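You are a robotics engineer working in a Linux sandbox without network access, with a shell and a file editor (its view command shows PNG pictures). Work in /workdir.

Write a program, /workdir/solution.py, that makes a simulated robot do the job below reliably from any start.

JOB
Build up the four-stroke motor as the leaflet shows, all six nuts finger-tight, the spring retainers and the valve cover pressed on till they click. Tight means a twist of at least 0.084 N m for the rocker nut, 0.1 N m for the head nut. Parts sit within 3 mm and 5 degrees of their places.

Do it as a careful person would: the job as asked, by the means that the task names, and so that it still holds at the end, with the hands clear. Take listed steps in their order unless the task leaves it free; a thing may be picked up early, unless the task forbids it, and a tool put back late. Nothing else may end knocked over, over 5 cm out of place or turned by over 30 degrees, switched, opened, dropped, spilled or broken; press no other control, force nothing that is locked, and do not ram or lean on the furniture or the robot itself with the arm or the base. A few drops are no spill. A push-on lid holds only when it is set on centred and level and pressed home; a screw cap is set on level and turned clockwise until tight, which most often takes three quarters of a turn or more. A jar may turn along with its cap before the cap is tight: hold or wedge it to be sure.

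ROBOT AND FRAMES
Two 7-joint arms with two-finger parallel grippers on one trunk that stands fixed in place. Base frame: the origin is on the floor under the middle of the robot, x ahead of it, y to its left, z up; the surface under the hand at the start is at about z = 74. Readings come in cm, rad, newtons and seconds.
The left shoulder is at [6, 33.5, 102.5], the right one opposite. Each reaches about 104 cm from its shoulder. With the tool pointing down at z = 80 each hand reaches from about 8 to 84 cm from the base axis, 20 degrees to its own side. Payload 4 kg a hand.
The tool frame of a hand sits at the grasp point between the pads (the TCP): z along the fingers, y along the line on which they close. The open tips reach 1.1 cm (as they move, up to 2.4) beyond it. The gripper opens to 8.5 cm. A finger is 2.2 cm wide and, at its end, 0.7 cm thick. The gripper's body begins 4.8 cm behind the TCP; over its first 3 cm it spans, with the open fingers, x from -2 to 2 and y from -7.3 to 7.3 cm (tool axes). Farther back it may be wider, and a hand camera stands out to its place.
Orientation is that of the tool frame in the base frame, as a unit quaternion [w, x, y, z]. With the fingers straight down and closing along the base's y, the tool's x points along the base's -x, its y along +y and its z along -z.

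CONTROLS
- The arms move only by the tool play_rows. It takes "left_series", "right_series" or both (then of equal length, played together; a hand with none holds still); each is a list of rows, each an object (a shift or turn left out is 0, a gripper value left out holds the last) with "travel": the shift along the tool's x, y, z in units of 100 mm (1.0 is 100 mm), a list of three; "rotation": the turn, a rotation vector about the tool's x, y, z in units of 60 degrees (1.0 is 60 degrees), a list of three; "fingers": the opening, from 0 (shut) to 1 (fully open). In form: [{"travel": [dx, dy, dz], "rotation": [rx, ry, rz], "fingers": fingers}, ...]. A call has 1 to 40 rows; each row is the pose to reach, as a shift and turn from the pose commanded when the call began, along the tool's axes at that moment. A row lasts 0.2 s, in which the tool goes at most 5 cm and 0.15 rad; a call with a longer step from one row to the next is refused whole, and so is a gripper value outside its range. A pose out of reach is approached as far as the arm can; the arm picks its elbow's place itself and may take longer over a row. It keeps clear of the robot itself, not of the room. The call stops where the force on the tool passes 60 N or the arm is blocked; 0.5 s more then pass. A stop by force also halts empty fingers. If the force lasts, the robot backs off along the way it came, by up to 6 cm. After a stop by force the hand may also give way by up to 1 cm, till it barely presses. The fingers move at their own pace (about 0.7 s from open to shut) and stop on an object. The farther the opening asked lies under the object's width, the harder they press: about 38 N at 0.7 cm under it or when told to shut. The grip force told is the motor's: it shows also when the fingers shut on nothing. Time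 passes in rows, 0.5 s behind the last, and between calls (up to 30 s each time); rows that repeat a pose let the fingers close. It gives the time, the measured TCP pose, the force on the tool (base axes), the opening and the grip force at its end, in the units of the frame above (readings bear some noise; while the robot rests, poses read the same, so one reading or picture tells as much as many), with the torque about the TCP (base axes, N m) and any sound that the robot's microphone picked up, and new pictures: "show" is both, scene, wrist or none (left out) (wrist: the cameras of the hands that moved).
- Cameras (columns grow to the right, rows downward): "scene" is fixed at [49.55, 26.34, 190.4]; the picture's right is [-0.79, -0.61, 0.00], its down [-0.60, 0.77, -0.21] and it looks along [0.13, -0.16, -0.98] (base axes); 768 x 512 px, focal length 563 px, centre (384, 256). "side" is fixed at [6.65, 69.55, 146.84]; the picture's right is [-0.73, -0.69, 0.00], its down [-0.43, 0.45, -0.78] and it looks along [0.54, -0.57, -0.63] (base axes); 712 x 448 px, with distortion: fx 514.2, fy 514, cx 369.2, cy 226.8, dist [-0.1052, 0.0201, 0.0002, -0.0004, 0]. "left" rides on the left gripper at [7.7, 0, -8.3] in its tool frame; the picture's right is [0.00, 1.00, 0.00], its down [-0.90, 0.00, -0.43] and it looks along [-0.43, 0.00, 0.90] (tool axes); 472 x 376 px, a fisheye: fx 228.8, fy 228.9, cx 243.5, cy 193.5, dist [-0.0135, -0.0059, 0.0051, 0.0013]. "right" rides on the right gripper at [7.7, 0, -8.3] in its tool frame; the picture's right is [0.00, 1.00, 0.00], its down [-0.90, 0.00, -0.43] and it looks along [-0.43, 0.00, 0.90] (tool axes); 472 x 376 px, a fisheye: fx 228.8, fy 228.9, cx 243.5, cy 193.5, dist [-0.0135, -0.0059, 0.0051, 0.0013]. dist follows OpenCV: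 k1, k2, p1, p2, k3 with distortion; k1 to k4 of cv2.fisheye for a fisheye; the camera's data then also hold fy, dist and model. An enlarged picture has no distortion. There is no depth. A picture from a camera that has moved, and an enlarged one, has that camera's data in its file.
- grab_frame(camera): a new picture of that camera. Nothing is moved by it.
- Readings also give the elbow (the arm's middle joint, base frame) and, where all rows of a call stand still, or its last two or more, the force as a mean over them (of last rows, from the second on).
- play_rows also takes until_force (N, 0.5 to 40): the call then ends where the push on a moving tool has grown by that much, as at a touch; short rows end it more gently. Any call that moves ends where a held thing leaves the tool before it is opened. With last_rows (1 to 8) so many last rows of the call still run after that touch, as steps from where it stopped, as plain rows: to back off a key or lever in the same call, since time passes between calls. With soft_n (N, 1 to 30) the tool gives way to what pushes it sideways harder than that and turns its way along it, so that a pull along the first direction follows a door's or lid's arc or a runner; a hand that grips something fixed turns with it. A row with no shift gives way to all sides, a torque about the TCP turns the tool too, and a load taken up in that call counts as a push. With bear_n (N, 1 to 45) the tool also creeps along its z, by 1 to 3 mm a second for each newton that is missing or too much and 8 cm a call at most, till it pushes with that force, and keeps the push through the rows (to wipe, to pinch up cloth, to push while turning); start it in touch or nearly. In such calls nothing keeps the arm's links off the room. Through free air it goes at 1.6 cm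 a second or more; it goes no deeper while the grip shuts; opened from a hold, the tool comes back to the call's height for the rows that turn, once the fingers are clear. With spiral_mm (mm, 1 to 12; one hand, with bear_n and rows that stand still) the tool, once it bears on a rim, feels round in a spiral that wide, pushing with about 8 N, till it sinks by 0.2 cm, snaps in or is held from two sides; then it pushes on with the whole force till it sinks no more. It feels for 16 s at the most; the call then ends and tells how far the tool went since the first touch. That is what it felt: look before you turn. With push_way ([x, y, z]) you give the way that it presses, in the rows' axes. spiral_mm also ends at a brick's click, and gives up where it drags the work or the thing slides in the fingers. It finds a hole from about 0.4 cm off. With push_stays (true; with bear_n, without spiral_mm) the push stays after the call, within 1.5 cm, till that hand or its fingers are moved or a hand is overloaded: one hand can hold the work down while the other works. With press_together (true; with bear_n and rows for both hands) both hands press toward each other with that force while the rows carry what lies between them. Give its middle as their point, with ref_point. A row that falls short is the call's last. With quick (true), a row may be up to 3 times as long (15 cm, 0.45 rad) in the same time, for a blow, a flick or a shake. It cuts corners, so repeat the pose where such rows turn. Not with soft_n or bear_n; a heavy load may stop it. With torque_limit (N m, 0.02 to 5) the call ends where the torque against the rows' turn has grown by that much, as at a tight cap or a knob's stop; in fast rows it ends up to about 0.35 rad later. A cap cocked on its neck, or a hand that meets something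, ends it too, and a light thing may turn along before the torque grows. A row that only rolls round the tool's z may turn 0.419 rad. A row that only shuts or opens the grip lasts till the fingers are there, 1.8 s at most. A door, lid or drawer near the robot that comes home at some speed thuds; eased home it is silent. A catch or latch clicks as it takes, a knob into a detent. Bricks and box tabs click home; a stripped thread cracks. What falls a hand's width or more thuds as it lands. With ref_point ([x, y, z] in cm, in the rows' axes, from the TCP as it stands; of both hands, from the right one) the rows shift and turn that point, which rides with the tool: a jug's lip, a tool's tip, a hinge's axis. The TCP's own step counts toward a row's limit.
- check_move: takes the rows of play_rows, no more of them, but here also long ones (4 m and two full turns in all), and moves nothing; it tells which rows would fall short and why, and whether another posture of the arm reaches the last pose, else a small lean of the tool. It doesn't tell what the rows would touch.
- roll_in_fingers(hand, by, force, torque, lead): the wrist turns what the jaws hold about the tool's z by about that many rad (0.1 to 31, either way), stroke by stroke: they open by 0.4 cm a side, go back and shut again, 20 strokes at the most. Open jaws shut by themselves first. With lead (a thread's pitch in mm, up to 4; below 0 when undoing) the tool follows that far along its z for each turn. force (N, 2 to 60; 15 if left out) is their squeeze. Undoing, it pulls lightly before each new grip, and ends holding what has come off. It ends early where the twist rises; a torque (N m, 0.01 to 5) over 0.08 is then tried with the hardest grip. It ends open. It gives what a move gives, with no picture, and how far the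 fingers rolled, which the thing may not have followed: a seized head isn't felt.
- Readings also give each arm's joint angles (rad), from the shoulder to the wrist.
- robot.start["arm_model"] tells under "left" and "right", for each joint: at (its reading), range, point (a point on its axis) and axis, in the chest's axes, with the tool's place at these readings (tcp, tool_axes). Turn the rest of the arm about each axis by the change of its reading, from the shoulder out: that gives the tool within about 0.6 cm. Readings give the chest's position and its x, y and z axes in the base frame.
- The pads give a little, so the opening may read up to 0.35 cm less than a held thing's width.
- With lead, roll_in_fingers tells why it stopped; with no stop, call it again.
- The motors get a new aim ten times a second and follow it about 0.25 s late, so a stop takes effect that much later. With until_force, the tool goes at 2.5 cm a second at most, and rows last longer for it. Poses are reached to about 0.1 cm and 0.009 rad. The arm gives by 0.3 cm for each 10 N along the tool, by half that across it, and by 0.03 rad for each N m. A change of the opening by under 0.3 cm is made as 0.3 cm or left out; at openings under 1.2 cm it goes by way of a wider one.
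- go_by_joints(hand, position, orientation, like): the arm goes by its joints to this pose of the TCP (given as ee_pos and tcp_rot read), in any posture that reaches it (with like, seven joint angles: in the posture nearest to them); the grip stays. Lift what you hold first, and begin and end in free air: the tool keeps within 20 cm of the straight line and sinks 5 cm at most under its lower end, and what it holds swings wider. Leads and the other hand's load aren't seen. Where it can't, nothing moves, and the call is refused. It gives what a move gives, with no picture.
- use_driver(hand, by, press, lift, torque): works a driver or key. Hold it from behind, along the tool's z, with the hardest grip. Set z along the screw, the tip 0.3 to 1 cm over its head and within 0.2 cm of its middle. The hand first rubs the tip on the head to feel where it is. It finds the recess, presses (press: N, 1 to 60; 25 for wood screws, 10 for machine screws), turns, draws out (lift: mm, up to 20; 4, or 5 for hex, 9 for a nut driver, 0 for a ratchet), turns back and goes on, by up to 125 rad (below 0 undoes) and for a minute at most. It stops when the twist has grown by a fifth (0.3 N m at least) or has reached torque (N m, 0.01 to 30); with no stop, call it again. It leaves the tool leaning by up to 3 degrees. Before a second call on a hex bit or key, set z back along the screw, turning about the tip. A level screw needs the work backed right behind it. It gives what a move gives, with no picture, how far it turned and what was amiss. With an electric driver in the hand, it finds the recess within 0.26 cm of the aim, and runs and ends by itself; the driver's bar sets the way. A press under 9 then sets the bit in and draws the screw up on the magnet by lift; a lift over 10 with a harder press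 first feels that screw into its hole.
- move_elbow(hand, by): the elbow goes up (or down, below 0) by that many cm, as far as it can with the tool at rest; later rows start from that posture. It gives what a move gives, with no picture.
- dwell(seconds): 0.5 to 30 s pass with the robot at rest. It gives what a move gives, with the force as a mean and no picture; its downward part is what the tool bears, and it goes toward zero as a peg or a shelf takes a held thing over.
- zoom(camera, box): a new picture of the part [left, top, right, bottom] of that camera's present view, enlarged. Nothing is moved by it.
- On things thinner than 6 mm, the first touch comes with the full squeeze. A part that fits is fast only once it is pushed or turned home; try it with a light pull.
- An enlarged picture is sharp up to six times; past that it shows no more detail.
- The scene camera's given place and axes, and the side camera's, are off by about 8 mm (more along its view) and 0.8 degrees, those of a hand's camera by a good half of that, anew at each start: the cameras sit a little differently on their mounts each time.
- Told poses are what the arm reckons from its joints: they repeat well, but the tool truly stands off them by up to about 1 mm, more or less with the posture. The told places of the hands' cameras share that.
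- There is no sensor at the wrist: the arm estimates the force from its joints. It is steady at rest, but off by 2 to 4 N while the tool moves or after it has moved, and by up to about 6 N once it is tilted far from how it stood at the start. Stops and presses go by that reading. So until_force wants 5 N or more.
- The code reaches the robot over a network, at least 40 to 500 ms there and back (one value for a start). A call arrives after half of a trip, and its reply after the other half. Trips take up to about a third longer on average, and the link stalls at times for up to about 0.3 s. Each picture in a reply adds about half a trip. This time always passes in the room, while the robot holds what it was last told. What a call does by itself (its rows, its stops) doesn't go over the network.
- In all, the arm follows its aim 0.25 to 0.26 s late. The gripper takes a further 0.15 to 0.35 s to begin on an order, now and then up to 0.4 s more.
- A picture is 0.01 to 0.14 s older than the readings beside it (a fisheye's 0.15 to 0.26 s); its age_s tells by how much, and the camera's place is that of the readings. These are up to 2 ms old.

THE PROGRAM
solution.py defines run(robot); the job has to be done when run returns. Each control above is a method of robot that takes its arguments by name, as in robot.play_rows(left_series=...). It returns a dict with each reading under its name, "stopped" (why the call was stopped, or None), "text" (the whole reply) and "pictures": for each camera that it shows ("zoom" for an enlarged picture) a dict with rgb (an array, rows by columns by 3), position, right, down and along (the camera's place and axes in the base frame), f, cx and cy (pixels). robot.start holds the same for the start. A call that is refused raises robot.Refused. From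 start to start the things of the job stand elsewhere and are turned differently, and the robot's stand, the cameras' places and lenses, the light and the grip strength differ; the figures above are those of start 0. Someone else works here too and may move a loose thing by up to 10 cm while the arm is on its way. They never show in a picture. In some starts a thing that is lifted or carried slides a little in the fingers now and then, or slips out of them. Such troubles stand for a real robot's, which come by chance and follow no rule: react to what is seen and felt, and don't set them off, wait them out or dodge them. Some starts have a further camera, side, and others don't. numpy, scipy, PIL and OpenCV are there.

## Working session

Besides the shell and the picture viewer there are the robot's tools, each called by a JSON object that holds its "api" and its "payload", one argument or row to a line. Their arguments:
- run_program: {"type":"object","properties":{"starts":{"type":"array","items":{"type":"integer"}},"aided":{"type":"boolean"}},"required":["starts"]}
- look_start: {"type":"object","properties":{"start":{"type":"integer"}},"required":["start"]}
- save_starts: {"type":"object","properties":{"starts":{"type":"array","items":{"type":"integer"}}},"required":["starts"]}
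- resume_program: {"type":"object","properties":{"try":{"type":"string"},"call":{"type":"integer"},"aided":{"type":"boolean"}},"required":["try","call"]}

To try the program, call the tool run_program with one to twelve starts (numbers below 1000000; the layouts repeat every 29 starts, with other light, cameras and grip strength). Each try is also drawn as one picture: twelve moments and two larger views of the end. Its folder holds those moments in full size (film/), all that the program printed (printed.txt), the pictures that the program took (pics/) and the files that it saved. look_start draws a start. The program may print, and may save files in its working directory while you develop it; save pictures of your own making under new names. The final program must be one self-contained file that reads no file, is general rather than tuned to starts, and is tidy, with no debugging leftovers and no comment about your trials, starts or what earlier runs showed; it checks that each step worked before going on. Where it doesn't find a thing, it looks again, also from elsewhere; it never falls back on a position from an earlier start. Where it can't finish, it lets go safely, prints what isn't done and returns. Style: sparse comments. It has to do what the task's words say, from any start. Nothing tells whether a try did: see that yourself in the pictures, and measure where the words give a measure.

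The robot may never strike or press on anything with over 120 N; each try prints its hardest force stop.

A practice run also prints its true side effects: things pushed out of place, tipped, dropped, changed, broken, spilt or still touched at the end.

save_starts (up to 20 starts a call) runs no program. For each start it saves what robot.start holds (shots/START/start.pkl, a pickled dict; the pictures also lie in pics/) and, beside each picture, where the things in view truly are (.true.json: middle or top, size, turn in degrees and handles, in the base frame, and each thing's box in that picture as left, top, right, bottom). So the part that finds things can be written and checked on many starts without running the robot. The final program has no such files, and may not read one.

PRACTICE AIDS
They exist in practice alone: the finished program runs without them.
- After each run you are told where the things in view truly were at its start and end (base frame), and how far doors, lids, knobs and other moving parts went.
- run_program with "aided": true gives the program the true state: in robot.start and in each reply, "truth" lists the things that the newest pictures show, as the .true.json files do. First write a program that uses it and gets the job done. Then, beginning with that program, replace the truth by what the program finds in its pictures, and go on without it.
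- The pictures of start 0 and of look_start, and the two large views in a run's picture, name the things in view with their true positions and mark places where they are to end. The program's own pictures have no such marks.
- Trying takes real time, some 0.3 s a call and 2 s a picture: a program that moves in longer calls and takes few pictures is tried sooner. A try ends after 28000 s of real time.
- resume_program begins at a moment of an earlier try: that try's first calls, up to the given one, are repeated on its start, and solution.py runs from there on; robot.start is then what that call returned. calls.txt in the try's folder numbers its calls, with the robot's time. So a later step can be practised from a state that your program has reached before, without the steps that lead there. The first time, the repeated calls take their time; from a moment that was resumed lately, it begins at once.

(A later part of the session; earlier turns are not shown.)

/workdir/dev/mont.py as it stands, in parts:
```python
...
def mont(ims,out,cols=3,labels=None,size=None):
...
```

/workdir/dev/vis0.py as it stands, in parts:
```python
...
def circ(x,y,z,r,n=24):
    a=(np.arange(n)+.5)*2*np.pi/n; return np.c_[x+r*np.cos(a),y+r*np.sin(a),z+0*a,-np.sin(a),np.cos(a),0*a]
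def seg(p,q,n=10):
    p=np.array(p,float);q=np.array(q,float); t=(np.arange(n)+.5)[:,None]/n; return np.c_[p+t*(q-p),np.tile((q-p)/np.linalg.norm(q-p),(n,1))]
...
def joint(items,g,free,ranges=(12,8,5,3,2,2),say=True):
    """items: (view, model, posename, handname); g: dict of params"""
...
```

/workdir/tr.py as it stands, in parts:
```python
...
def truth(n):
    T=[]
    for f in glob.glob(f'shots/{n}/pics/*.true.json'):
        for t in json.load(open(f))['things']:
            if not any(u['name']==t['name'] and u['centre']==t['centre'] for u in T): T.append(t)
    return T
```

```bash
cd /workdir && cat src/10_geom.py src/20_view.py dev/base0.py dev/e4.py
```

```text
"""Builds up the four-stroke motor with both arms, guided by the hand cameras. Lengths in cm."""
import itertools
from dataclasses import dataclass, field

import cv2
import numpy as np
from scipy import ndimage
from scipy.spatial.transform import Rotation

TABLE = 74.0
EX, EY, UP = np.eye(3)


class Trouble(Exception):
    """A step did not work out."""


class Lost(Trouble):
    """The held part has left the fingers."""


# ---------------------------------------------------------------- geometry

def vec(*values):
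    return np.array(values, float)


def norm(v):
    return float(np.linalg.norm(v))


def unit(v):
    return v / (np.linalg.norm(v, axis=-1, keepdims=True) + 1e-12)


def turn(rotvec):
    return Rotation.from_rotvec(rotvec).as_matrix()


def rotvec(R):
    return Rotation.from_matrix(R).as_rotvec()


def about_z(angle):
    c, s = np.cos(angle), np.sin(angle)
    return np.array([[c, -s, 0], [s, c, 0], [0, 0, 1]])


def wrap(angle, period=2 * np.pi):
    return (angle + period / 2) % period - period / 2


def heading(v):
    return float(np.arctan2(v[1], v[0]))


class Pose:
    def __init__(self, p=(0, 0, 0), R=None):
        self.p = np.array(p, float)
        self.R = np.eye(3) if R is None else R

    def __matmul__(self, other):
        return Pose(self(other.p), self.R @ other.R)

    def __call__(self, points):
        return np.asarray(points, float) @ self.R.T + self.p

    def inv(self):
        return Pose(-self.R.T @ self.p, self.R.T)

    def moved(self, shift):
        return Pose(self.p + shift, self.R)

    def raised(self, height):
        return self.moved(height * UP)

    def turned(self, R, centre=None):
        centre = self.p if centre is None else centre
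        return Pose(centre + R @ (self.p - centre), R @ self.R)

    @property
    def yaw(self):
        return heading(self.R[:, 0])


def flat(x, y, z, yaw=0.0):
    return Pose((x, y, z), about_z(yaw))


def downward(yaw, tilt=0.0):
    """Tool axes with the fingers down. At yaw 0 the camera is on the robot's side; tilt raises it."""
    return about_z(yaw) @ np.diag([-1.0, 1.0, -1.0]) @ turn(tilt * EY)


def tip_depth(width):
    return np.sqrt(5.75 ** 2 - (width / 2 - 0.57) ** 2) - 3.3


# An outline is an array of rows (point, tangent) along edges that show in a picture.

def line(a, b, n=8):
    a, b = np.array(a, float), np.array(b, float)
    t = (np.arange(n)[:, None] + 0.5) / n
    return np.hstack([a + t * (b - a), np.tile(unit(b - a), (n, 1))])


def circle(x, y, z, r, n=16):
    a = (np.arange(n) + 0.5) * 2 * np.pi / n
    return np.column_stack([x + r * np.cos(a), y + r * np.sin(a), np.full(n, z), -np.sin(a), np.cos(a), 0 * a])


def frame(x, y0, y1, z, cut, n=12):
    return np.vstack([line((cut - x, y, z), (x - cut, y, z), n) for y in (y0, y1)]
                     + [line((s, y0 + cut, z), (s, y1 - cut, z), n) for s in (-x, x)])


def flanks(x, y, z0, z1, r, eye, n=6):
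    """The two sides of an upright cylinder as seen from eye."""
    to_eye = eye[:2] - (x, y)
    c = min(r / max(norm(to_eye), 1e-6), 1.0)
    a = heading(to_eye) + np.arccos(c) * vec(1, -1)
    return np.vstack([line((u, v, z0), (u, v, z1), n) for u, v in zip(x + r * np.cos(a), y + r * np.sin(a))])


def facing(outline, eye, x=0.0, y=0.0):
    """The part of a ring round (x, y) that lies toward the eye."""
    out = outline[:, :2] - (x, y)
    return outline[np.sum(out * (eye[:2] - outline[:, :2]), axis=1) > 0]


# ---------------------------------------------------------------- pictures

class View:
    """A pinhole picture with its camera's pose."""

    def __init__(self, rgb, pose, f, centre, tool=None, width=8.5):
        self.rgb, self.pose, self.f, self.centre = rgb, pose, f, np.array(centre, float)
        self.tool, self.width = tool, width
        self.smooth = cv2.GaussianBlur(np.sqrt(rgb.astype(np.float32) * 255), (0, 0), 0.9)

    def pixel(self, points):
        local = (np.asarray(points, float) - self.pose.p) @ self.pose.R
        return self.f * local[..., :2] / np.maximum(local[..., 2:], 0.1) + self.centre

    def on_level(self, pixels, z):
        flat_ray = (np.asarray(pixels, float) - self.centre) / self.f
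        ray = np.concatenate([flat_ray, np.ones_like(flat_ray[..., :1])], axis=-1) @ self.pose.R.T
        return self.pose.p + ray * (z - self.pose.p[2]) / np.minimum(ray[..., 2:], -1e-3)

    def shows(self, pixels, border=3):
        size = vec(*self.rgb.shape[1::-1])
        return np.all((pixels >= border) & (pixels <= size - 1 - border), axis=-1)

    def scale(self, point):
        """Pixels to a cm at this point."""
        return self.f / max((point - self.pose.p) @ self.pose.R[:, 2], 0.1)

    @staticmethod
    def sample(image, pixels):
        shape = pixels.shape[:-1]
        u = pixels.reshape(-1, 2).astype(np.float32)
        count = len(u)
        u = np.pad(u, ((0, -count % 1024 if count else 1024), (0, 0))).reshape(-1, 1024, 2)
        out = cv2.remap(image, u[..., 0], u[..., 1], cv2.INTER_LINEAR, borderMode=cv2.BORDER_REPLICATE)
        return out.reshape((-1,) + image.shape[2:])[:count].reshape(shape + image.shape[2:])

    def project(self, points, tangents):
        pixels = self.pixel(points)
        along = unit(self.pixel(points + 0.01 * tangents) - pixels)
        return pixels, np.stack([-along[..., 1], along[..., 0]], axis=-1)

    def edge_offsets(self, pixels, normals, reach):
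        """How far along each normal the best edge lies, and how strong it is."""
        steps = np.arange(-reach - 1.5, reach + 1.51, 0.5)
        profile = self.sample(self.smooth, pixels[:, None] + steps[:, None] * normals[:, None])
        slope = np.linalg.norm(profile[:, 3:] - profile[:, :-3], axis=2) / 1.5
        steps = steps[:-3] + 0.75
        inner = slope[:, 1:-1]
        peak = (inner >= slope[:, 2:]) & (inner > slope[:, :-2])
        merit = peak * np.sqrt(inner) * np.exp(-0.5 * (steps[1:-1] / reach) ** 2)
        k, i = merit.argmax(axis=1) + 1, np.arange(len(pixels))
        a, b, c = slope[i, k - 1], slope[i, k], slope[i, k + 1]
        return steps[k] + 0.25 * (a - c) / np.minimum(a - 2 * b + c, -1e-6), b * (merit.max(axis=1) > 0)


def merge(tiles, centre, half):
    """One picture, looking straight down, from tiles that were taken at the same pose."""
    eye = tiles[0].pose.p
    f = float(np.mean([t.f for t in tiles]))
    per_cm = f / (eye[2] - TABLE)
    size = int(2 * half * per_cm)
    axes = np.column_stack([-EY, -EX, -UP])
    middle = size / 2 - per_cm * ((centre - eye) @ axes)[:2]
    whole = View(np.zeros((1, 1, 3)), Pose(eye, axes), f, middle)
    ground = whole.on_level(np.stack(np.meshgrid(np.arange(size), np.arange(size)), axis=-1), TABLE)
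    total, weight = np.zeros((size, size, 3), np.float32), np.zeros((size, size), np.float32)
    for tile in tiles:
        pixels = tile.pixel(ground)
        colour = tile.sample(tile.rgb.astype(np.float32), pixels)
        inside = np.minimum(pixels, vec(*tile.rgb.shape[1::-1]) - 1 - pixels).min(axis=-1)
        share = np.clip(inside / 30, 0, 1).astype(np.float32) ** 2
        both = (share > 0.05) & (weight > 0.05)
        if both.sum() > 200:
            colour *= np.median((total[both] / weight[both, None] + 1) / (colour[both] + 1), axis=0)
        total += colour * share[..., None]
        weight += share
    rgb = np.clip(total / np.maximum(weight, 1e-6)[..., None], 0, 255).astype(np.uint8)
    return View(rgb, whole.pose, f, middle, tiles[0].tool, tiles[0].width)


import time, pickle, math
import numpy as np, cv2
from scipy.spatial.transform import Rotation as Rot

def quat_R(q): return Rot.from_quat([q[1],q[2],q[3],q[0]]).as_matrix()
def Rz(a): return Rot.from_rotvec([0,0,a]).as_matrix()
def Ry(a): return Rot.from_rotvec([0,a,0]).as_matrix()
def Rx(a): return Rot.from_rotvec([a,0,0]).as_matrix()
DOWN=np.diag([-1.,1,-1])
def down(yaw,tilt=0): return Rz(yaw)@DOWN@Ry(tilt)
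def rv(R): return Rot.from_matrix(R).as_rotvec()
np.set_printoptions(precision=3,suppress=True,linewidth=200)
SHOTS=[]
_log=open('log.txt','w')
def log(*a): print(*a,file=_log,flush=True)
class Arm:
    def __init__(s,robot,side):
        s.robot=robot; s.side=side; s.read(robot.start); s.cp=s.p.copy(); s.cR=s.R.copy()
        s.lens=robot.start['pictures'].get(side)
        c=s.lens
        if c is not None:
            s.cam_p=s.R.T@(c['position']-s.p); s.cam_R=s.R.T@np.array([c['right'],c['down'],c['along']]).T
    def read(s,r):
        k=s.side+'_'; s.r=r
        s.p=np.array(r[k+'ee_pos'],float); s.R=quat_R(r[k+'tcp_rot']); s.f=np.array(r[k+'ft_force']); s.m=np.array(r[k+'moment'])
        s.w=r[k+'grip_width']; s.gf=r[k+'grip_force']; s.q=np.array(r[k+'joint angles'])
    def row(s,p,R,w=None):
        d={'travel':(s.cR.T@(p-s.cp)/10).tolist(),'rotation':(rv(s.cR.T@R)/(np.pi/3)).tolist()}
        if w is not None: d['fingers']=float(np.clip(w/8.5,0,1))
        return d
    def move(s,p=None,R=None,w=None,step=4.0,turn=0.14,hold=0,say=True,**kw):
        p=s.cp.copy() if p is None else np.array(p,float); R=s.cR.copy() if R is None else R
        v=rv(s.cR.T@R); n=int(max(1,np.ceil(np.linalg.norm(p-s.cp)/step),np.ceil(np.linalg.norm(v)/turn)))
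        rows=[s.row(s.cp+(p-s.cp)*i/n,s.cR@Rot.from_rotvec(v*i/n).as_matrix(),w) for i in range(1,n+1)]
        rows+=[rows[-1]]*hold
        t=time.time()
        r=s.robot.play_rows(**{s.side+'_series':rows},**kw); s.read(r)
        if r['stopped']: s.cp=s.p.copy(); s.cR=s.R.copy()
        else: s.cp=p; s.cR=R
        if say: log(s.side,'t %.1f'%r['time_s'],'n',len(rows),'real %.1f'%(time.time()-t),'p',s.p,'err',s.p-p,rv(s.R@R.T),'f',s.f,'w',s.w,s.gf,'q',s.q,r['stopped'])
        return r
    def pix(s,P):
        c=s.lens; X=(s.R@s.cam_R).T@(np.array(P,float)-s.p-s.R@s.cam_p)
        r=np.hypot(X[0],X[1])+1e-9; th=np.arctan2(r,X[2]); k=c['dist']
        td=th*(1+k[0]*th**2+k[1]*th**4+k[2]*th**6+k[3]*th**8)
        return np.array([c['cx']+c['f']*td*X[0]/r,c['cy']+c['fy']*td*X[1]/r]),np.linalg.norm(X)
    def look(s,P,rad,tag=''):
        u,d=s.pix(P); h=s.lens['f']*np.arctan(rad/d)
        H,W=s.lens['rgb'].shape[:2]
        box=[int(max(0,u[0]-h)),int(max(0,u[1]-h)),int(min(W,u[0]+h)),int(min(H,u[1]+h))]
        t=time.time()
        r=s.robot.zoom(camera=s.side,box=box); c=dict(r['pictures']['zoom'])
        c.update(tag=tag,p=s.p.copy(),R=s.R.copy(),q=s.q.copy(),side=s.side,w=s.w,box=box,truth=r.get('truth')); SHOTS.append(c)
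        log('shot',len(SHOTS)-1,tag,box,c['rgb'].shape,c['f'],'real %.1f'%(time.time()-t))
        return c
def dump(): pickle.dump(SHOTS,open('shots.pkl','wb'))
def run(robot):
    L=Arm(robot,'left'); Rr=Arm(robot,'right'); A=np.array
    def quat(R): q=Rot.from_matrix(R).as_quat(); return [q[3],q[0],q[1],q[2]]
    def shot(a,pts,tag):
        u=A([a.pix(P)[0] for P in pts]); box=[int(max(0,u[:,0].min())),int(max(0,u[:,1].min())),int(min(472,u[:,0].max()+1)),int(min(376,u[:,1].max()+1))]
        r=robot.zoom(camera=a.side,box=box); c=dict(r['pictures']['zoom']); c.update(tag=tag,p=a.p.copy(),R=a.R.copy(),q=a.q.copy(),side=a.side,w=a.w,box=box); SHOTS.append(c)
    def tiles(a,c):
        for dx,dy in ((-1,-1),(-1,1),(1,1),(1,-1)):
            shot(a,[[c[0]+dx*11+i*12,c[1]+dy*11+j*12,74] for i,j in ((1,0),(-1,0),(0,1),(0,-1))],'sv %g %g'%tuple(c))
    try:
        for a,s in ((L,1),(Rr,-1)):
            R=down(s*1.57)
            try:
                r=robot.go_by_joints(hand=a.side,position=[44,s*42,106],orientation=quat(R),like=[-0.55,0.35,-0.5,1.6,0.15,1.3,1.5]); a.read(r); a.cp=A([44,s*42,106.]); a.cR=R; log(r['stopped'],a.p,a.q,r['time_s'])
            except robot.Refused as e: print('refused',e); return
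        for a,s in ((L,1),(Rr,-1)):
            a.move(R=down(s*3.14),hold=1); tiles(a,(46,s*40+2))
            a.move([44,s*14,106],hold=1); tiles(a,(46,s*14))
            for w in (8.5,5,2):
                a.move(w=w,hold=1); h=w/2+1.2
                shot(a,[a.p+a.R@A(P) for P in ((1.1,h,-2.8),(1.1,-h,-2.8),(-1.1,0,-2.6),(1.1,0,3.2))],'fingers')
            a.move([71,s*14,104],Ry(-0.44)@down(s*3.14),w=8.5,hold=1); tiles(a,(76,s*14))
            a.move([71,s*40+2,104],hold=1); tiles(a,(76,s*40+2))
            a.move([44,s*42,106],down(s*3.14))
    finally: dump()
```

```bash
cd /workdir && cat dev/vis0.py dev/mont.py dev/m6.py dev/m7.py tr.py
```

```text
import pickle, numpy as np, cv2
from scipy.spatial.transform import Rotation as Rot
from scipy.optimize import least_squares
from scipy.ndimage import map_coordinates
np.set_printoptions(precision=3,suppress=True,linewidth=200)
def Rz(a): return Rot.from_rotvec([0,0,a]).as_matrix()
class V:
    def __init__(s,c):
        s.c=c; s.rgb=c['rgb']; s.C0=np.array(c['position'],float)
        M=np.array([c['right'],c['down'],c['along']],float).T; u,_,vt=np.linalg.svd(M); s.M0=u@vt
        s.f=c['f']; s.pp=np.array([c['cx'],c['cy']])-0.5; s.set(np.zeros(6))
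        s.img=cv2.GaussianBlur(s.rgb.astype(np.float32),(0,0),0.8)
    def set(s,h): s.C=s.C0+s.M0@h[:3]; s.M=s.M0@Rot.from_rotvec(h[3:]).as_matrix(); return s
    def pix(s,P):
        X=(np.asarray(P,float)-s.C)@s.M; return s.f*X[...,:2]/X[...,2:]+s.pp
    def ray(s,u):
        d=s.M@np.r_[(np.array(u,float)-s.pp)/s.f,1]; return d/np.linalg.norm(d)
    def at(s,u,z):
        d=s.ray(u); return s.C+d*(z-s.C[2])/d[2]
    def ortho(s,c,yaw,z,half,res):
        n=int(2*half/res); g=(np.arange(n)-(n-1)/2)*res
        X,Y=np.meshgrid(g,-g); P=np.stack([X,Y,0*X],-1)@Rz(yaw).T+[c[0],c[1],z]
        u=s.pix(P).astype(np.float32); return cv2.remap(s.rgb,u[...,0],u[...,1],cv2.INTER_LINEAR)
    def edges(s,P,T,r):
        u=s.pix(P); t=s.pix(P+0.01*T)-u; t/=np.linalg.norm(t,axis=1,keepdims=True)+1e-12; n=np.c_[-t[:,1],t[:,0]]
        d=np.arange(-r-1,r+1.01,0.5); q=(u[:,None]+d[None,:,None]*n[:,None]).astype(np.float32)
        pr=cv2.remap(s.img,q[...,0],q[...,1],cv2.INTER_CUBIC,borderMode=cv2.BORDER_REPLICATE)
        g=np.linalg.norm(pr[:,2:]-pr[:,:-2],axis=2); d=d[1:-1]
        pk=(g[:,1:-1]>=g[:,2:])&(g[:,1:-1]>g[:,:-2])
        sc=np.where(pk,g[:,1:-1]*np.exp(-0.5*(d[1:-1]/(0.8*r))**2),0); k=sc.argmax(1)+1; i=np.arange(len(k))
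        a,b,c=g[i,k-1],g[i,k],g[i,k+1]; off=d[k]+0.25*(a-c)/np.minimum(a-2*b+c,-1e-6)
        H,W=s.img.shape[:2]; ok=(sc.max(1)>5)&(u[:,0]>2)&(u[:,1]>2)&(u[:,0]<W-3)&(u[:,1]<H-3)
        return u+off[:,None]*n,n,ok
def tri(views,us):
    A=np.zeros((3,3)); b=np.zeros(3)
    for v,u in zip(views,us):
        d=v.ray(u); Q=np.eye(3)-np.outer(d,d); A+=Q; b+=Q@v.C
    return np.linalg.solve(A,b)
def circ(x,y,z,r,n=24):
    a=(np.arange(n)+.5)*2*np.pi/n; return np.c_[x+r*np.cos(a),y+r*np.sin(a),z+0*a,-np.sin(a),np.cos(a),0*a]
def seg(p,q,n=10):
    p=np.array(p,float);q=np.array(q,float); t=(np.arange(n)+.5)[:,None]/n; return np.c_[p+t*(q-p),np.tile((q-p)/np.linalg.norm(q-p),(n,1))]
def rect(x0,x1,y0,y1,z,cut,n=16):
    return np.vstack([seg([x0+cut,y0,z],[x1-cut,y0,z],n),seg([x1,y0+cut,z],[x1,y1-cut,z],n),seg([x1-cut,y1,z],[x0+cut,y1,z],n),seg([x0,y1-cut,z],[x0,y0+cut,z],n)])
def post(x,y,z0,z1,r,eye,n=8):
    d=np.array([eye[0]-x,eye[1]-y]); L=np.linalg.norm(d); d/=L; c=min(r/L,1); s=np.sqrt(1-c*c); o=[]
    for k in (1,-1):
        e=r*(c*d+k*s*np.array([-d[1],d[0]])); o.append(seg([x+e[0],y+e[1],z0],[x+e[0],y+e[1],z1],n))
    return np.vstack(o)
def world(model,g,pose,v):
    R=Rz(pose[3]); eye=R.T@(v.C-pose[:3]); E=model(g,eye); return E[:,:3]@R.T+pose[:3],E[:,3:]@R.T
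def joint(items,g,free,ranges=(12,8,5,3,2,2),say=True):
    """items: (view, model, posename, handname); g: dict of params"""
    keys=list(free)
    def unpack(x):
        h=dict(g); h.update(zip(keys,x)); return h
    def pts(h,it):
        v,m,pn,hn=it; v.set(np.array([h.get(hn+str(i),0) for i in range(6)]))
        return world(m,h,np.array([h[pn+k] for k in ('x','y','z','a')]),v)
    x=np.array([g.get(k,0.) for k in keys],float); x0=x.copy()
    for r in ranges:
        h=unpack(x); obs=[it[0].edges(*pts(h,it),r) for it in items]
        def res(x):
            h=unpack(x); o=[]
            for it,(u,n,ok) in zip(items,obs):
                P,_=pts(h,it); o.append((((it[0].pix(P)-u)*n).sum(1))[ok])
            return np.concatenate(o+[(x-x0)*0.3])
        s=least_squares(res,x,loss='cauchy',f_scale=max(0.4,r/5),x_scale='jac'); x=s.x
    if say: print('median res',np.median(np.abs(s.fun)),len(s.fun)); print({k:round(float(a),4 if abs(a)<0.05 else 3) for k,a in zip(keys,x)})
    g.update(unpack(x)); ims=[]
    for it in items:
        P,_=pts(g,it); im=cv2.resize(it[0].rgb,None,fx=1.5,fy=1.5,interpolation=cv2.INTER_CUBIC)
        for u in (it[0].pix(P)+.5)*1.5-.5: cv2.circle(im,(int(u[0]*16),int(u[1]*16)),14,(255,0,255),-1,cv2.LINE_AA,4)
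        ims.append(im)
    return ims
import sys,pickle,numpy as np
from PIL import Image, ImageDraw
def mont(ims,out,cols=3,labels=None,size=None):
    if size: ims=[np.array(Image.fromarray(i).resize((size,int(size*i.shape[0]/i.shape[1])),Image.LANCZOS)) for i in ims]
    h=max(i.shape[0] for i in ims); w=max(i.shape[1] for i in ims)
    rows=(len(ims)+cols-1)//cols
    W=Image.new('RGB',(w*cols,h*rows))
    for k,i in enumerate(ims):
        im=Image.fromarray(i).convert('RGB')
        if labels: ImageDraw.Draw(im).text((3,3),str(labels[k]),fill=(255,255,0),stroke_width=1,stroke_fill=(0,0,0))
        W.paste(im,((k%cols)*w,(k//cols)*h))
    W.save(out)
if __name__=='__main__':
    S=pickle.load(open(sys.argv[1]+'/shots.pkl','rb')); idx=[int(a) for a in sys.argv[2].split(',')]
    mont([S[i]['rgb'] for i in idx],'v/a.png',int(sys.argv[3]) if len(sys.argv)>3 else 3,[f"{i} {S[i]['tag']}" for i in idx])
import sys; sys.path.insert(0,'dev')
from m3 import *
g=pickle.load(open('v/g4.pkl','rb')); hL=np.array([g['L%d'%i] for i in range(6)])
mount={}
for sd in ('left','right'):
    vs=[v for v in S if v.c['side']==sd]
    t=np.array([v.c['R'].T@(v.C0-v.c['p']) for v in vs]); R=Rot.from_matrix([v.c['R'].T@v.M0 for v in vs]); mount[sd]=(t.mean(0),R.mean().as_matrix()); print(sd,t.mean(0),t.std(0),R.mean().as_matrix().ravel())
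def tooled(v):
    c=dict(v.c); t,R=mount[c['side']]; c.update(position=t,right=R[:,0],down=R[:,1],along=R[:,2]); return V(c)
def tip(w): return np.sqrt(5.75**2-(w/2-.57)**2)-3.3
def pads(w):
    def m(g,eye):
        E=[]
        for s in (1,-1):
            y0=s*(w/2+g['gap']); y1=s*(w/2+g['th']); ym=s*(w/2+g['mid']); z=tip(w)+g['dz']; z0=z-g['len']; x=g['wx']
            E+=[seg([x,y0,z],[x,y1,z],6),seg([x,y1,z-.1],[x,y1,z0+.1],14),seg([x,ym,z-.1],[x,ym,z0+.1],14),seg([x,ym,z0],[x,y1,z0],6)]
            if w>1: E+=[seg([-x,y0,z-.2],[-x,y0,z0+.2],10),seg([x-.1,y0,z],[-x+.1,y0,z],8)]
        return np.vstack(E)
    return m
if __name__=='__main__':
    g.update(gap=0,th=.75,mid=.15,dz=0,len=3.75,wx=1.1,Tx=0,Ty=0,Tz=0,Ta=0)
    it=[(tooled(S[i]),pads(S[i].c['w']),'T','L') for i in (29,30,31,32)]
    joint(it,g,'Tx Ty Tz Ta th mid'.split(),ranges=(12,8,5,3))
    ims=joint(it,g,'Tx Ty Tz Ta gap th mid len'.split(),ranges=(5,3,2,2))
    g2=dict(g); g2.update(Tx=0,Ty=0,Tz=0,Ta=0)
    joint(it,g2,['L%d'%i for i in range(6)],ranges=(8,5,3,2))
    it=[(tooled(S[i]),pads(S[i].c['w']),'T','R') for i in (54,55,56,57)]
    im2=joint(it,g2,['R0','R1','R2'],ranges=(30,20,12,8,5,3,2))
    im2=joint(it,g2,['R%d'%i for i in range(6)],ranges=(8,5,3,2))
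    mont([ims[1],ims[2],ims[3],im2[2],S[58].rgb,S[59].rgb],'v/a.png',3,size=500)
    pickle.dump(g2,open('v/g5.pkl','wb'))
import sys; sys.path.insert(0,'dev')
from m6 import *
g.update(gap=0,th=.65,mid=.15,dz=-.35,len=3.4,wx=1.1,Tx=0,Ty=0,Tz=0,Ta=0)
it=[(tooled(S[i]),pads(S[i].c['w']),'T','L') for i in (29,30,31)]
joint(it,g,'dz len Ty Ta'.split(),ranges=(8,5,3))
ims=joint(it,g,'Tx Ty dz Ta gap th mid len'.split(),ranges=(5,3,2,2))
g.update(Tx=0,Ty=0,Ta=0)
g2=dict(g); joint(it,g2,['L%d'%i for i in range(6)],ranges=(8,5,3,2))
ir=[(tooled(S[i]),pads(S[i].c['w']),'T','R') for i in (54,55,56)]
g2.update(R1=-.3,R0=.25)
joint(ir,g2,['R0','R1','R2'],ranges=(20,12,8,5,3,2))
im2=joint(ir,g2,['R%d'%i for i in range(6)],ranges=(8,5,3,2))
v=tooled(S[31]).set(hL)
def plane(v,x):
    a=np.arange(-5,5,.02); b=np.arange(3,-6,-.02); A,B=np.meshgrid(a,b); u=v.pix(np.stack([A*0+x,A,B],-1)).astype(np.float32); im=cv2.remap(v.rgb,u[...,0],u[...,1],cv2.INTER_CUBIC)
    im=(255*(im/255.)**.5).astype(np.uint8); im[::50]=(0,200,200); im[:,::50]=(0,200,200); return im
mont([ims[2],im2[2],plane(v,.7)],'v/a.png',3,size=500)
pickle.dump(g2,open('v/g5.pkl','wb'))
import json,glob,pickle,numpy as np
def truth(n):
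    T=[]
    for f in glob.glob(f'shots/{n}/pics/*.true.json'):
        for t in json.load(open(f))['things']:
            if not any(u['name']==t['name'] and u['centre']==t['centre'] for u in T): T.append(t)
    return T
```

```bash
cd /workdir && python3 dev/mont.py runs/006_start0 26,27,28,33,34,35,38,39,40,43,44,45 4
```

```text
(no output)
```

View /workdir/v/a.png

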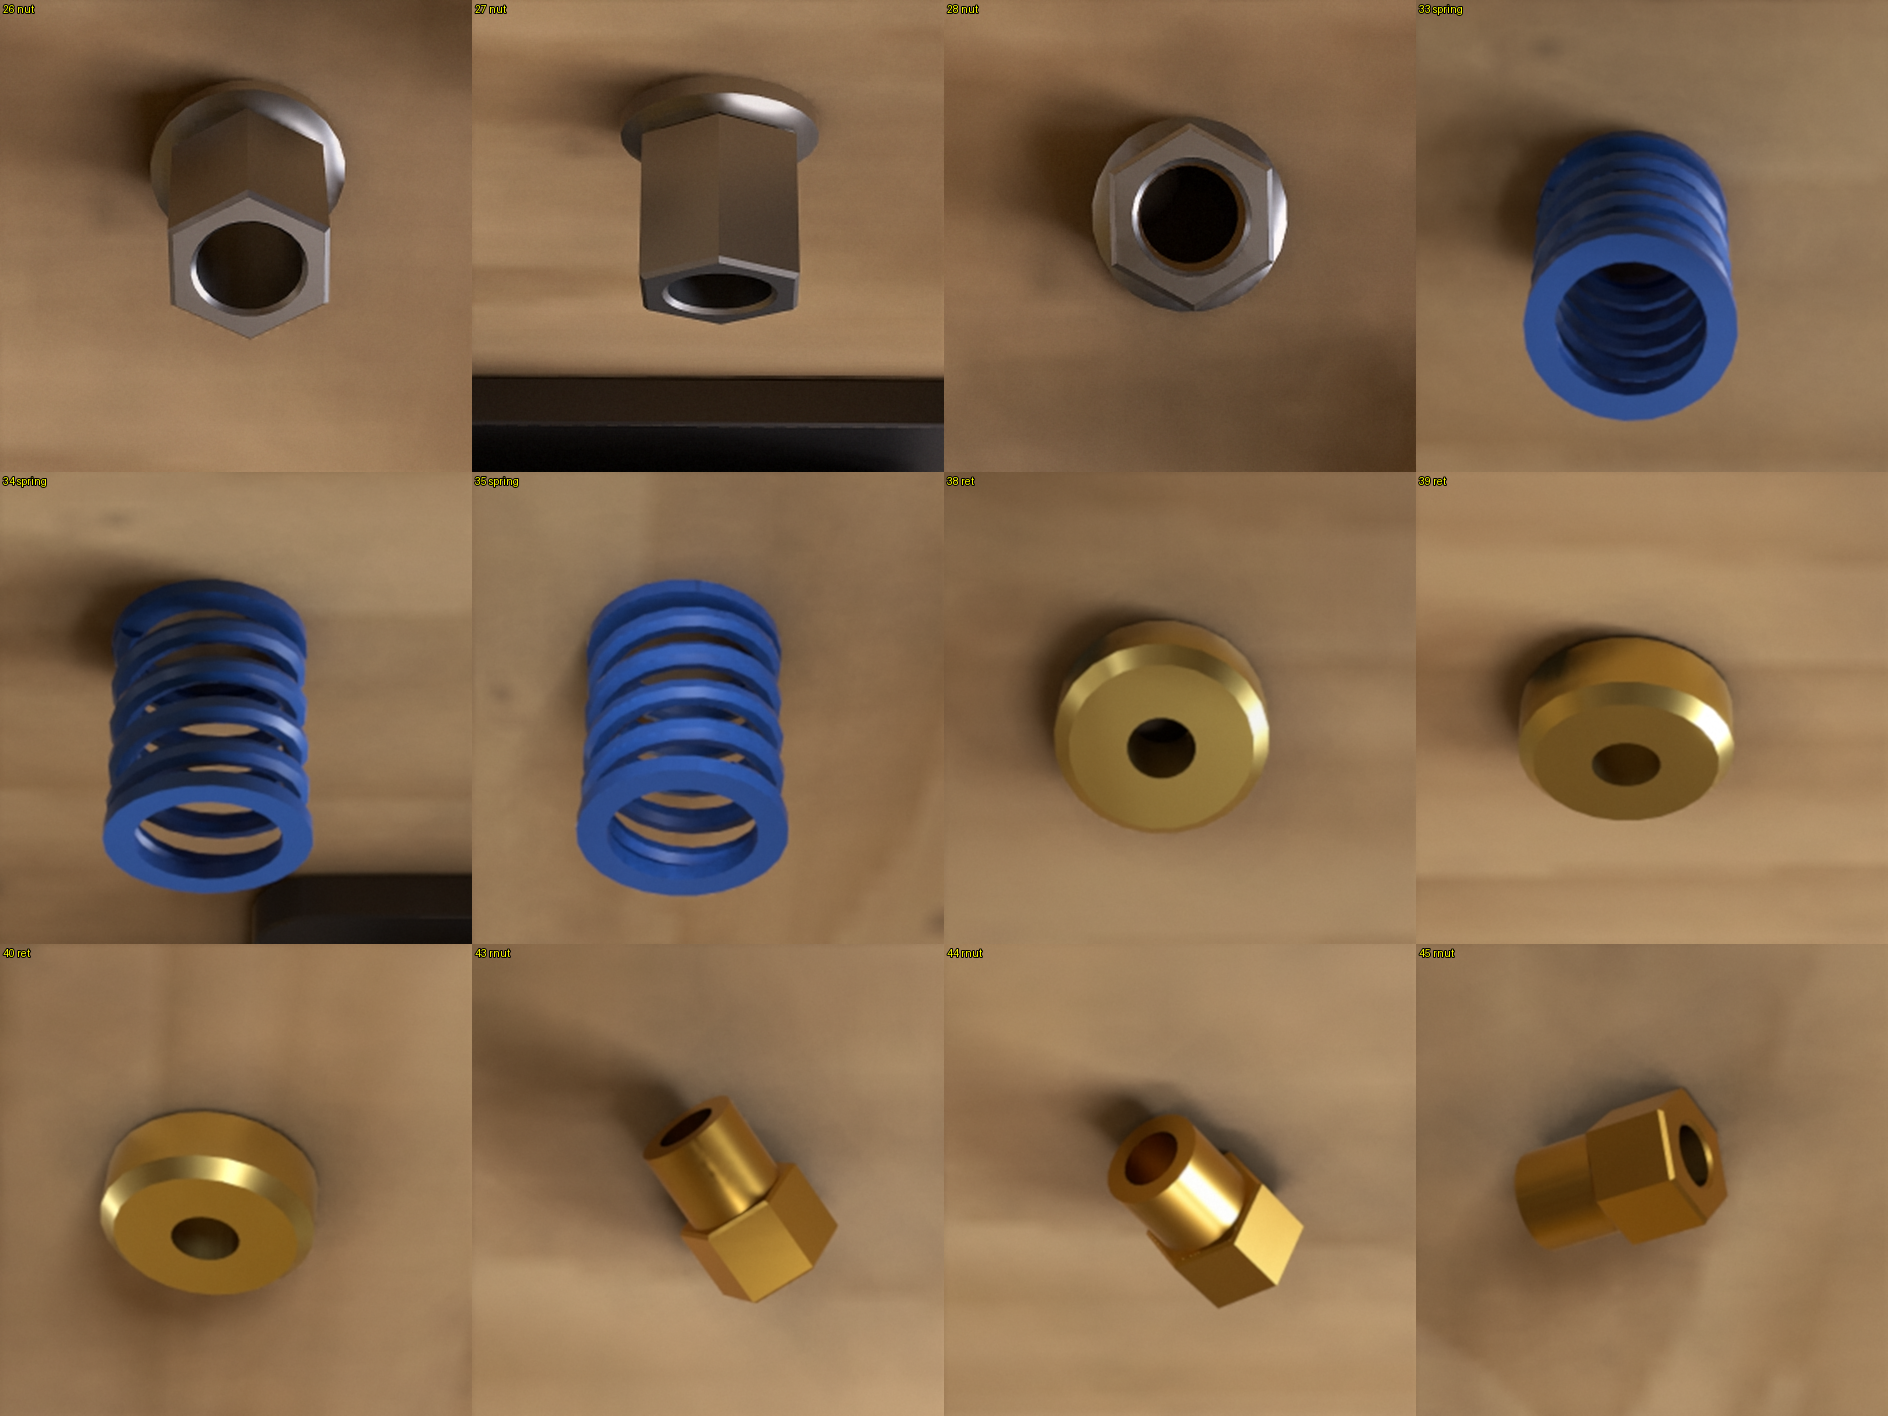

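```bash
cd /workdir && head -c 1500 dev/m3.py; python3 - <<'E'
import sys; sys.path.insert(0,'dev')
from mont import *
S=pickle.load(open('runs/006_start0/shots.pkl','rb')); S4=pickle.load(open('runs/004_start0/shots.pkl','rb'))
mont([S[i]['rgb'] for i in (48,49,50,51,52,53)],'v/a.png',3,size=472)
from tr import truth
for t in truth(0): print(t['name'],t['centre'],t.get('size'),{k:v for k,v in t.items() if k not in('name','centre','size','box')})
E
```

```text
import sys; sys.path.insert(0,'dev')
from vis0 import *; from mont import mont
S=[V(c) for c in pickle.load(open('runs/006_start0/shots.pkl','rb'))]
S0=[V(c) for c in pickle.load(open('runs/004_start0/shots.pkl','rb'))]
def gasket(g,eye):
    return np.vstack([rect(-g['gw'],g['gw'],-g['gh'],g['gh'],0,1.2)]+[circ(a*g['sx'],b*g['sy'],0,g['ghr'],12) for a in (1,-1) for b in (1,-1)]+[circ(a*g['rx'],g['ry'],0,g['grr'],12) for a in (1,-1)])
def block(g,eye):
    return np.vstack([rect(-g['bw'],g['bw'],-g['bh'],g['bh'],0,1.4)]+[circ(a*g['rx'],g['ry'],0,g['brr'],12) for a in (1,-1)]+[circ(0,g['by'],0,g['bbr'],40)]+[post(a*g['sx'],b*g['sy'],0.3,2.6,g['sr'],eye) for a in (1,-1) for b in (1,-1)]+[circ(a*g['sx'],b*g['sy'],g['sh'],g['str'],10) for a in (1,-1) for b in (1,-1)])
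def head(g,eye):
    E=[rect(-g['hw'],g['hw'],-g['hh'],g['hh'],0,1.4)]+[circ(a*g['sx'],b*g['sy'],0,g['hhr'],12) for a in (1,-1) for b in (1,-1)]+[circ(a*g['rx'],g['ry'],0,g['hrr'],12) for a in (1,-1)]
    for a in (1,-1):
        E+=[post(a*g['rx'],g['ky'],1.5,2.9,g['kr'],eye),post(a*g['rx'],g['ky'],3.4,4.0,g['kr2'],eye,4),circ(a*g['rx'],g['ky'],g['kh'],g['ktr'],10),post(a*g['rx'],g['vy'],1.2,3.3,g['vr'],eye),circ(a*g['rx'],g['vy'],g['vh'],g['vtr'],10)]
    return np.vstack(E)
if __name__=='__main__':
    g=pickle.load(open('v/g.pkl','rb')); h=[-0.259,0.186,-0.011,-0.013,0.004,0.003]; g.update({'L%d'%i:h[i] for i in range(6)}); g.update(Ga=np.radians(-77),Ba=np.radians(-89.8),sh=3.8,str=.27)
    g.update(Hx=49.86,Hyhead gasket [69.7, 30.0, 75.7] [12.6, 10.2, 0.2] {'yaw': -77.0, 'tilt': 0, 'foot_top_z': [75.6, 75.8]}
cylinder head [51.6, 23.4, 77.7] [14.0, 13.8, 7.5] {'yaw': 83.0, 'tilt': 0, 'foot_top_z': [74.0, 81.5]}
guide plate [55.1, 46.3, 74.8] [5.6, 4.3, 1.7] {'yaw': -82.0, 'tilt': 0, 'foot_top_z': [74.0, 75.7]}
push rod [71.9, -12.5, 80.1] [0.6, 0.6, 11.1] {'yaw': -82.0, 'tilt': 2, 'foot_top_z': [74.6, 85.7]}
blue valve spring [71.9, 16.7, 75.2] [2.0, 1.9, 2.4] {'yaw': 153.0, 'tilt': 0, 'foot_top_z': [74.0, 76.4]}
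rocker arm [85.6, -32.7, 74.6] [1.7, 6.4, 1.2] {'yaw': 66.0, 'tilt': 0, 'foot_top_z': [74.0, 75.2]}
push rod [72.5, -17.4, 80.1] [0.6, 0.6, 11.1] {'yaw': -82.0, 'tilt': 2, 'foot_top_z': [74.6, 85.7]}
blue valve spring [50.5, -3.0, 75.2] [2.0, 1.9, 2.4] {'yaw': -116.0, 'tilt': 0, 'foot_top_z': [74.0, 76.4]}
rocker arm [68.3, -5.7, 74.6] [1.7, 6.4, 1.2] {'yaw': 33.0, 'tilt': 0, 'foot_top_z': [74.0, 75.2]}
head nut [48.4, 9.9, 74.8] [1.7, 1.7, 1.6] {'yaw': -88.0, 'tilt': 0, 'foot_top_z': [74.0, 75.6]}
head nut [69.5, -31.4, 74.8] [1.7, 1.7, 1.6] {'yaw': -179.0, 'tilt': 0, 'foot_top_z': [74.0, 75.6]}
head nut [56.2, -14.4, 74.8] [1.7, 1.7, 1.6] {'yaw': -137.0, 'tilt': 0, 'foot_top_z': [74.0, 75.6]}
head nut [65.5, -27.4, 74.8] [1.7, 1.7, 1.6] {'yaw': -33.0, 'tilt': 0, 'foot_top_z': [74.0, 75.6]}
spring retainer [59.9, -4.7, 74.4] [2.1, 2.1, 0.8] {'yaw': -122.0, 'tilt': 0, 'foot_top_z': [74.0, 74.7]}
spring retainer [43.6, -25.6, 74.4] [2.1, 2.1, 0.8] {'yaw': 135.0, 'tilt': 0, 'foot_top_z': [74.0, 74.7]}
rocker nut [70.2, 3.5, 74.6] [1.3, 1.5, 1.9] {'yaw': 12.0, 'tilt': 90, 'foot_top_z': [74.0, 75.3]}
```

View /workdir/v/a.png

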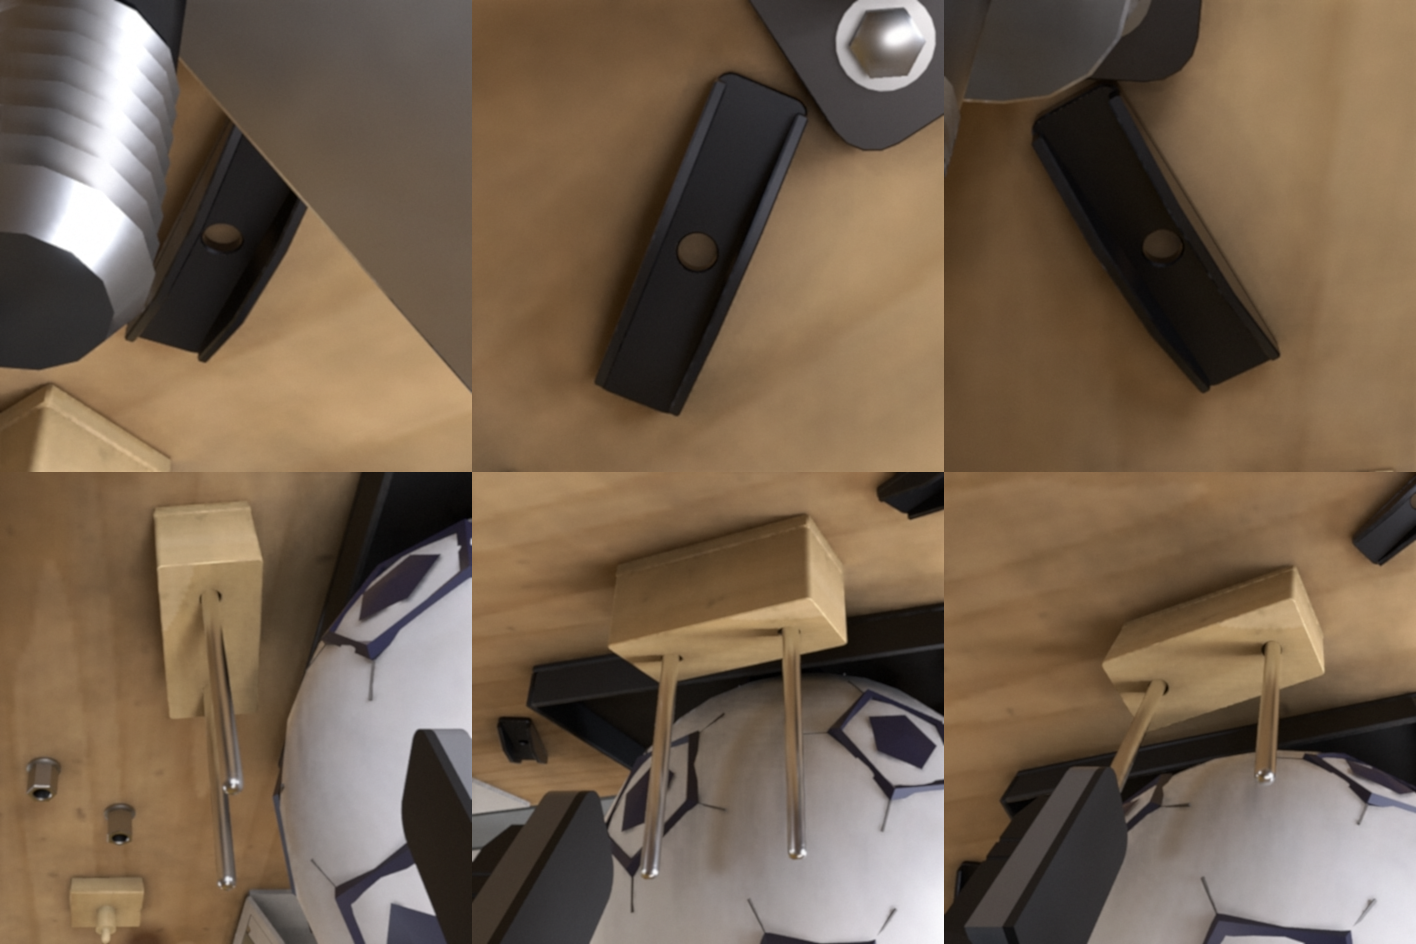

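```bash
cd /workdir && cat > dev/m8.py <<'E'
import sys; sys.path.insert(0,'dev')
from m3 import *
g=pickle.load(open('v/g5.pkl','rb'))
print({k:round(v,3) for k,v in g.items() if k[0] in 'LR' and k[1:].isdigit()})
def hexa(af,z,n=5,cut=.08):
    r=af/2/np.cos(np.pi/6); P=[[r*np.cos(a),r*np.sin(a),z] for a in np.arange(7)*np.pi/3]; P=np.array(P)
    return np.vstack([seg(P[i]+(P[i+1]-P[i])*cut,P[i+1]-(P[i+1]-P[i])*cut,n) for i in range(6)])
def face(E,eye): return E[(E[:,:2]*(eye[:2]-E[:,:2])).sum(1)>0]
def fr(z,r,eye,n=12):
    a=np.arctan2(eye[1],eye[0])+np.linspace(-1.3,1.3,n); return np.c_[r*np.cos(a),r*np.sin(a),z+0*a,-np.sin(a),np.cos(a),0*a]
def per(idx,model,name,init,free,hand):
    it=[]
    for k,i in enumerate(idx):
        it.append((S[i],model,name,hand))
    g.update(init); return joint(it,g,free.split(),ranges=(25,15,8,5,3,2))
def nut(g,eye): return np.vstack([hexa(g['af'],g['nh']),circ(0,0,g['nh'],g['nr'],16),fr(0,g['fl'],eye)])
o=per((26,27,28),nut,'N',dict(Nx=48.4,Ny=9.9,Nz=74,Na=np.radians(-88+30),af=1.25,nh=1.6,nr=.45,fl=.85),'Nx Ny Nz Na af nh nr fl','L')
def spring(g,eye): return np.vstack([circ(0,0,g['ph'],g['pr'],20),circ(0,0,g['ph'],g['pi'],20),fr(0,g['pr'],eye)])
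o+=per((33,34,35,36,37),spring,'P',dict(Px=50.5,Py=-3,Pz=74,Pa=0,ph=2.4,pr=1,pi=.7),'Px Py Pz ph pr pi','R')[:2]
def ret(g,eye): return np.vstack([circ(0,0,g['eh'],g['et'],20),circ(0,0,g['eh'],g['ei'],12),fr(0,g['er'],eye),fr(g['ec'],g['er'],eye)])
o+=per((38,39,40,41,42),ret,'E',dict(Ex=43.6,Ey=-25.6,Ez=74,Ea=0,eh=.75,et=.9,ei=.33,er=1.05,ec=.6),'Ex Ey Ez eh et ei er ec','R')[:3]
mont(o,'v/a.png',4,size=380)
E
python3 dev/m8.py; python3 - <<'E'
import pickle,numpy as np
S=pickle.load(open('/workdir/runs/006_start0/shots.pkl','rb'))
for i in (26,33,38,43,48,49,50,51): print(i,S[i]['side'],np.round(S[i]['position']+np.array(S[i]['along'])*(74.6-S[i]['position'][2])/S[i]['along'][2],1),round(S[i]['f']))
E
```

```text
{'L0': np.float64(-0.208), 'L1': np.float64(0.173), 'L2': np.float64(0.213), 'L3': np.float64(-0.012), 'L4': np.float64(0.003), 'L5': np.float64(-0.007), 'R1': np.float64(-0.28), 'R0': np.float64(0.232), 'R2': np.float64(-0.356), 'R3': np.float64(-0.0), 'R4': np.float64(0.003), 'R5': np.float64(0.004)}
median res 0.43201238304188094 144
{'Nx': 48.503, 'Ny': 9.886, 'Nz': 74.173, 'Na': -1.015, 'af': 1.263, 'nh': 1.438, 'nr': 0.462, 'fl': 0.895}
median res 0.2829003619809555 146
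{'Px': 50.435, 'Py': -3.015, 'Pz': 73.998, 'ph': 2.395, 'pr': 1.0, 'pi': 0.711}
median res 0.4703447054155183 181
{'Ex': 43.516, 'Ey': -25.614, 'Ez': 74.068, 'eh': 0.706, 'et': 0.897, 'ei': 0.331, 'er': 1.048, 'ec': 0.556}
26 left [47.8  9.8 74.6] 1716
33 right [50.3 -3.1 74.6] 1761
38 right [ 43.  -25.6  74.6] 1761
43 right [ 39.8 -11.4  74.6] 1608
48 right [69.4 -6.  74.6] 1218
49 right [69.2 -6.3 74.6] 1131
50 right [68.  -6.5 74.6] 1147
51 right [ 70.2 -14.5  74.6] 730
```

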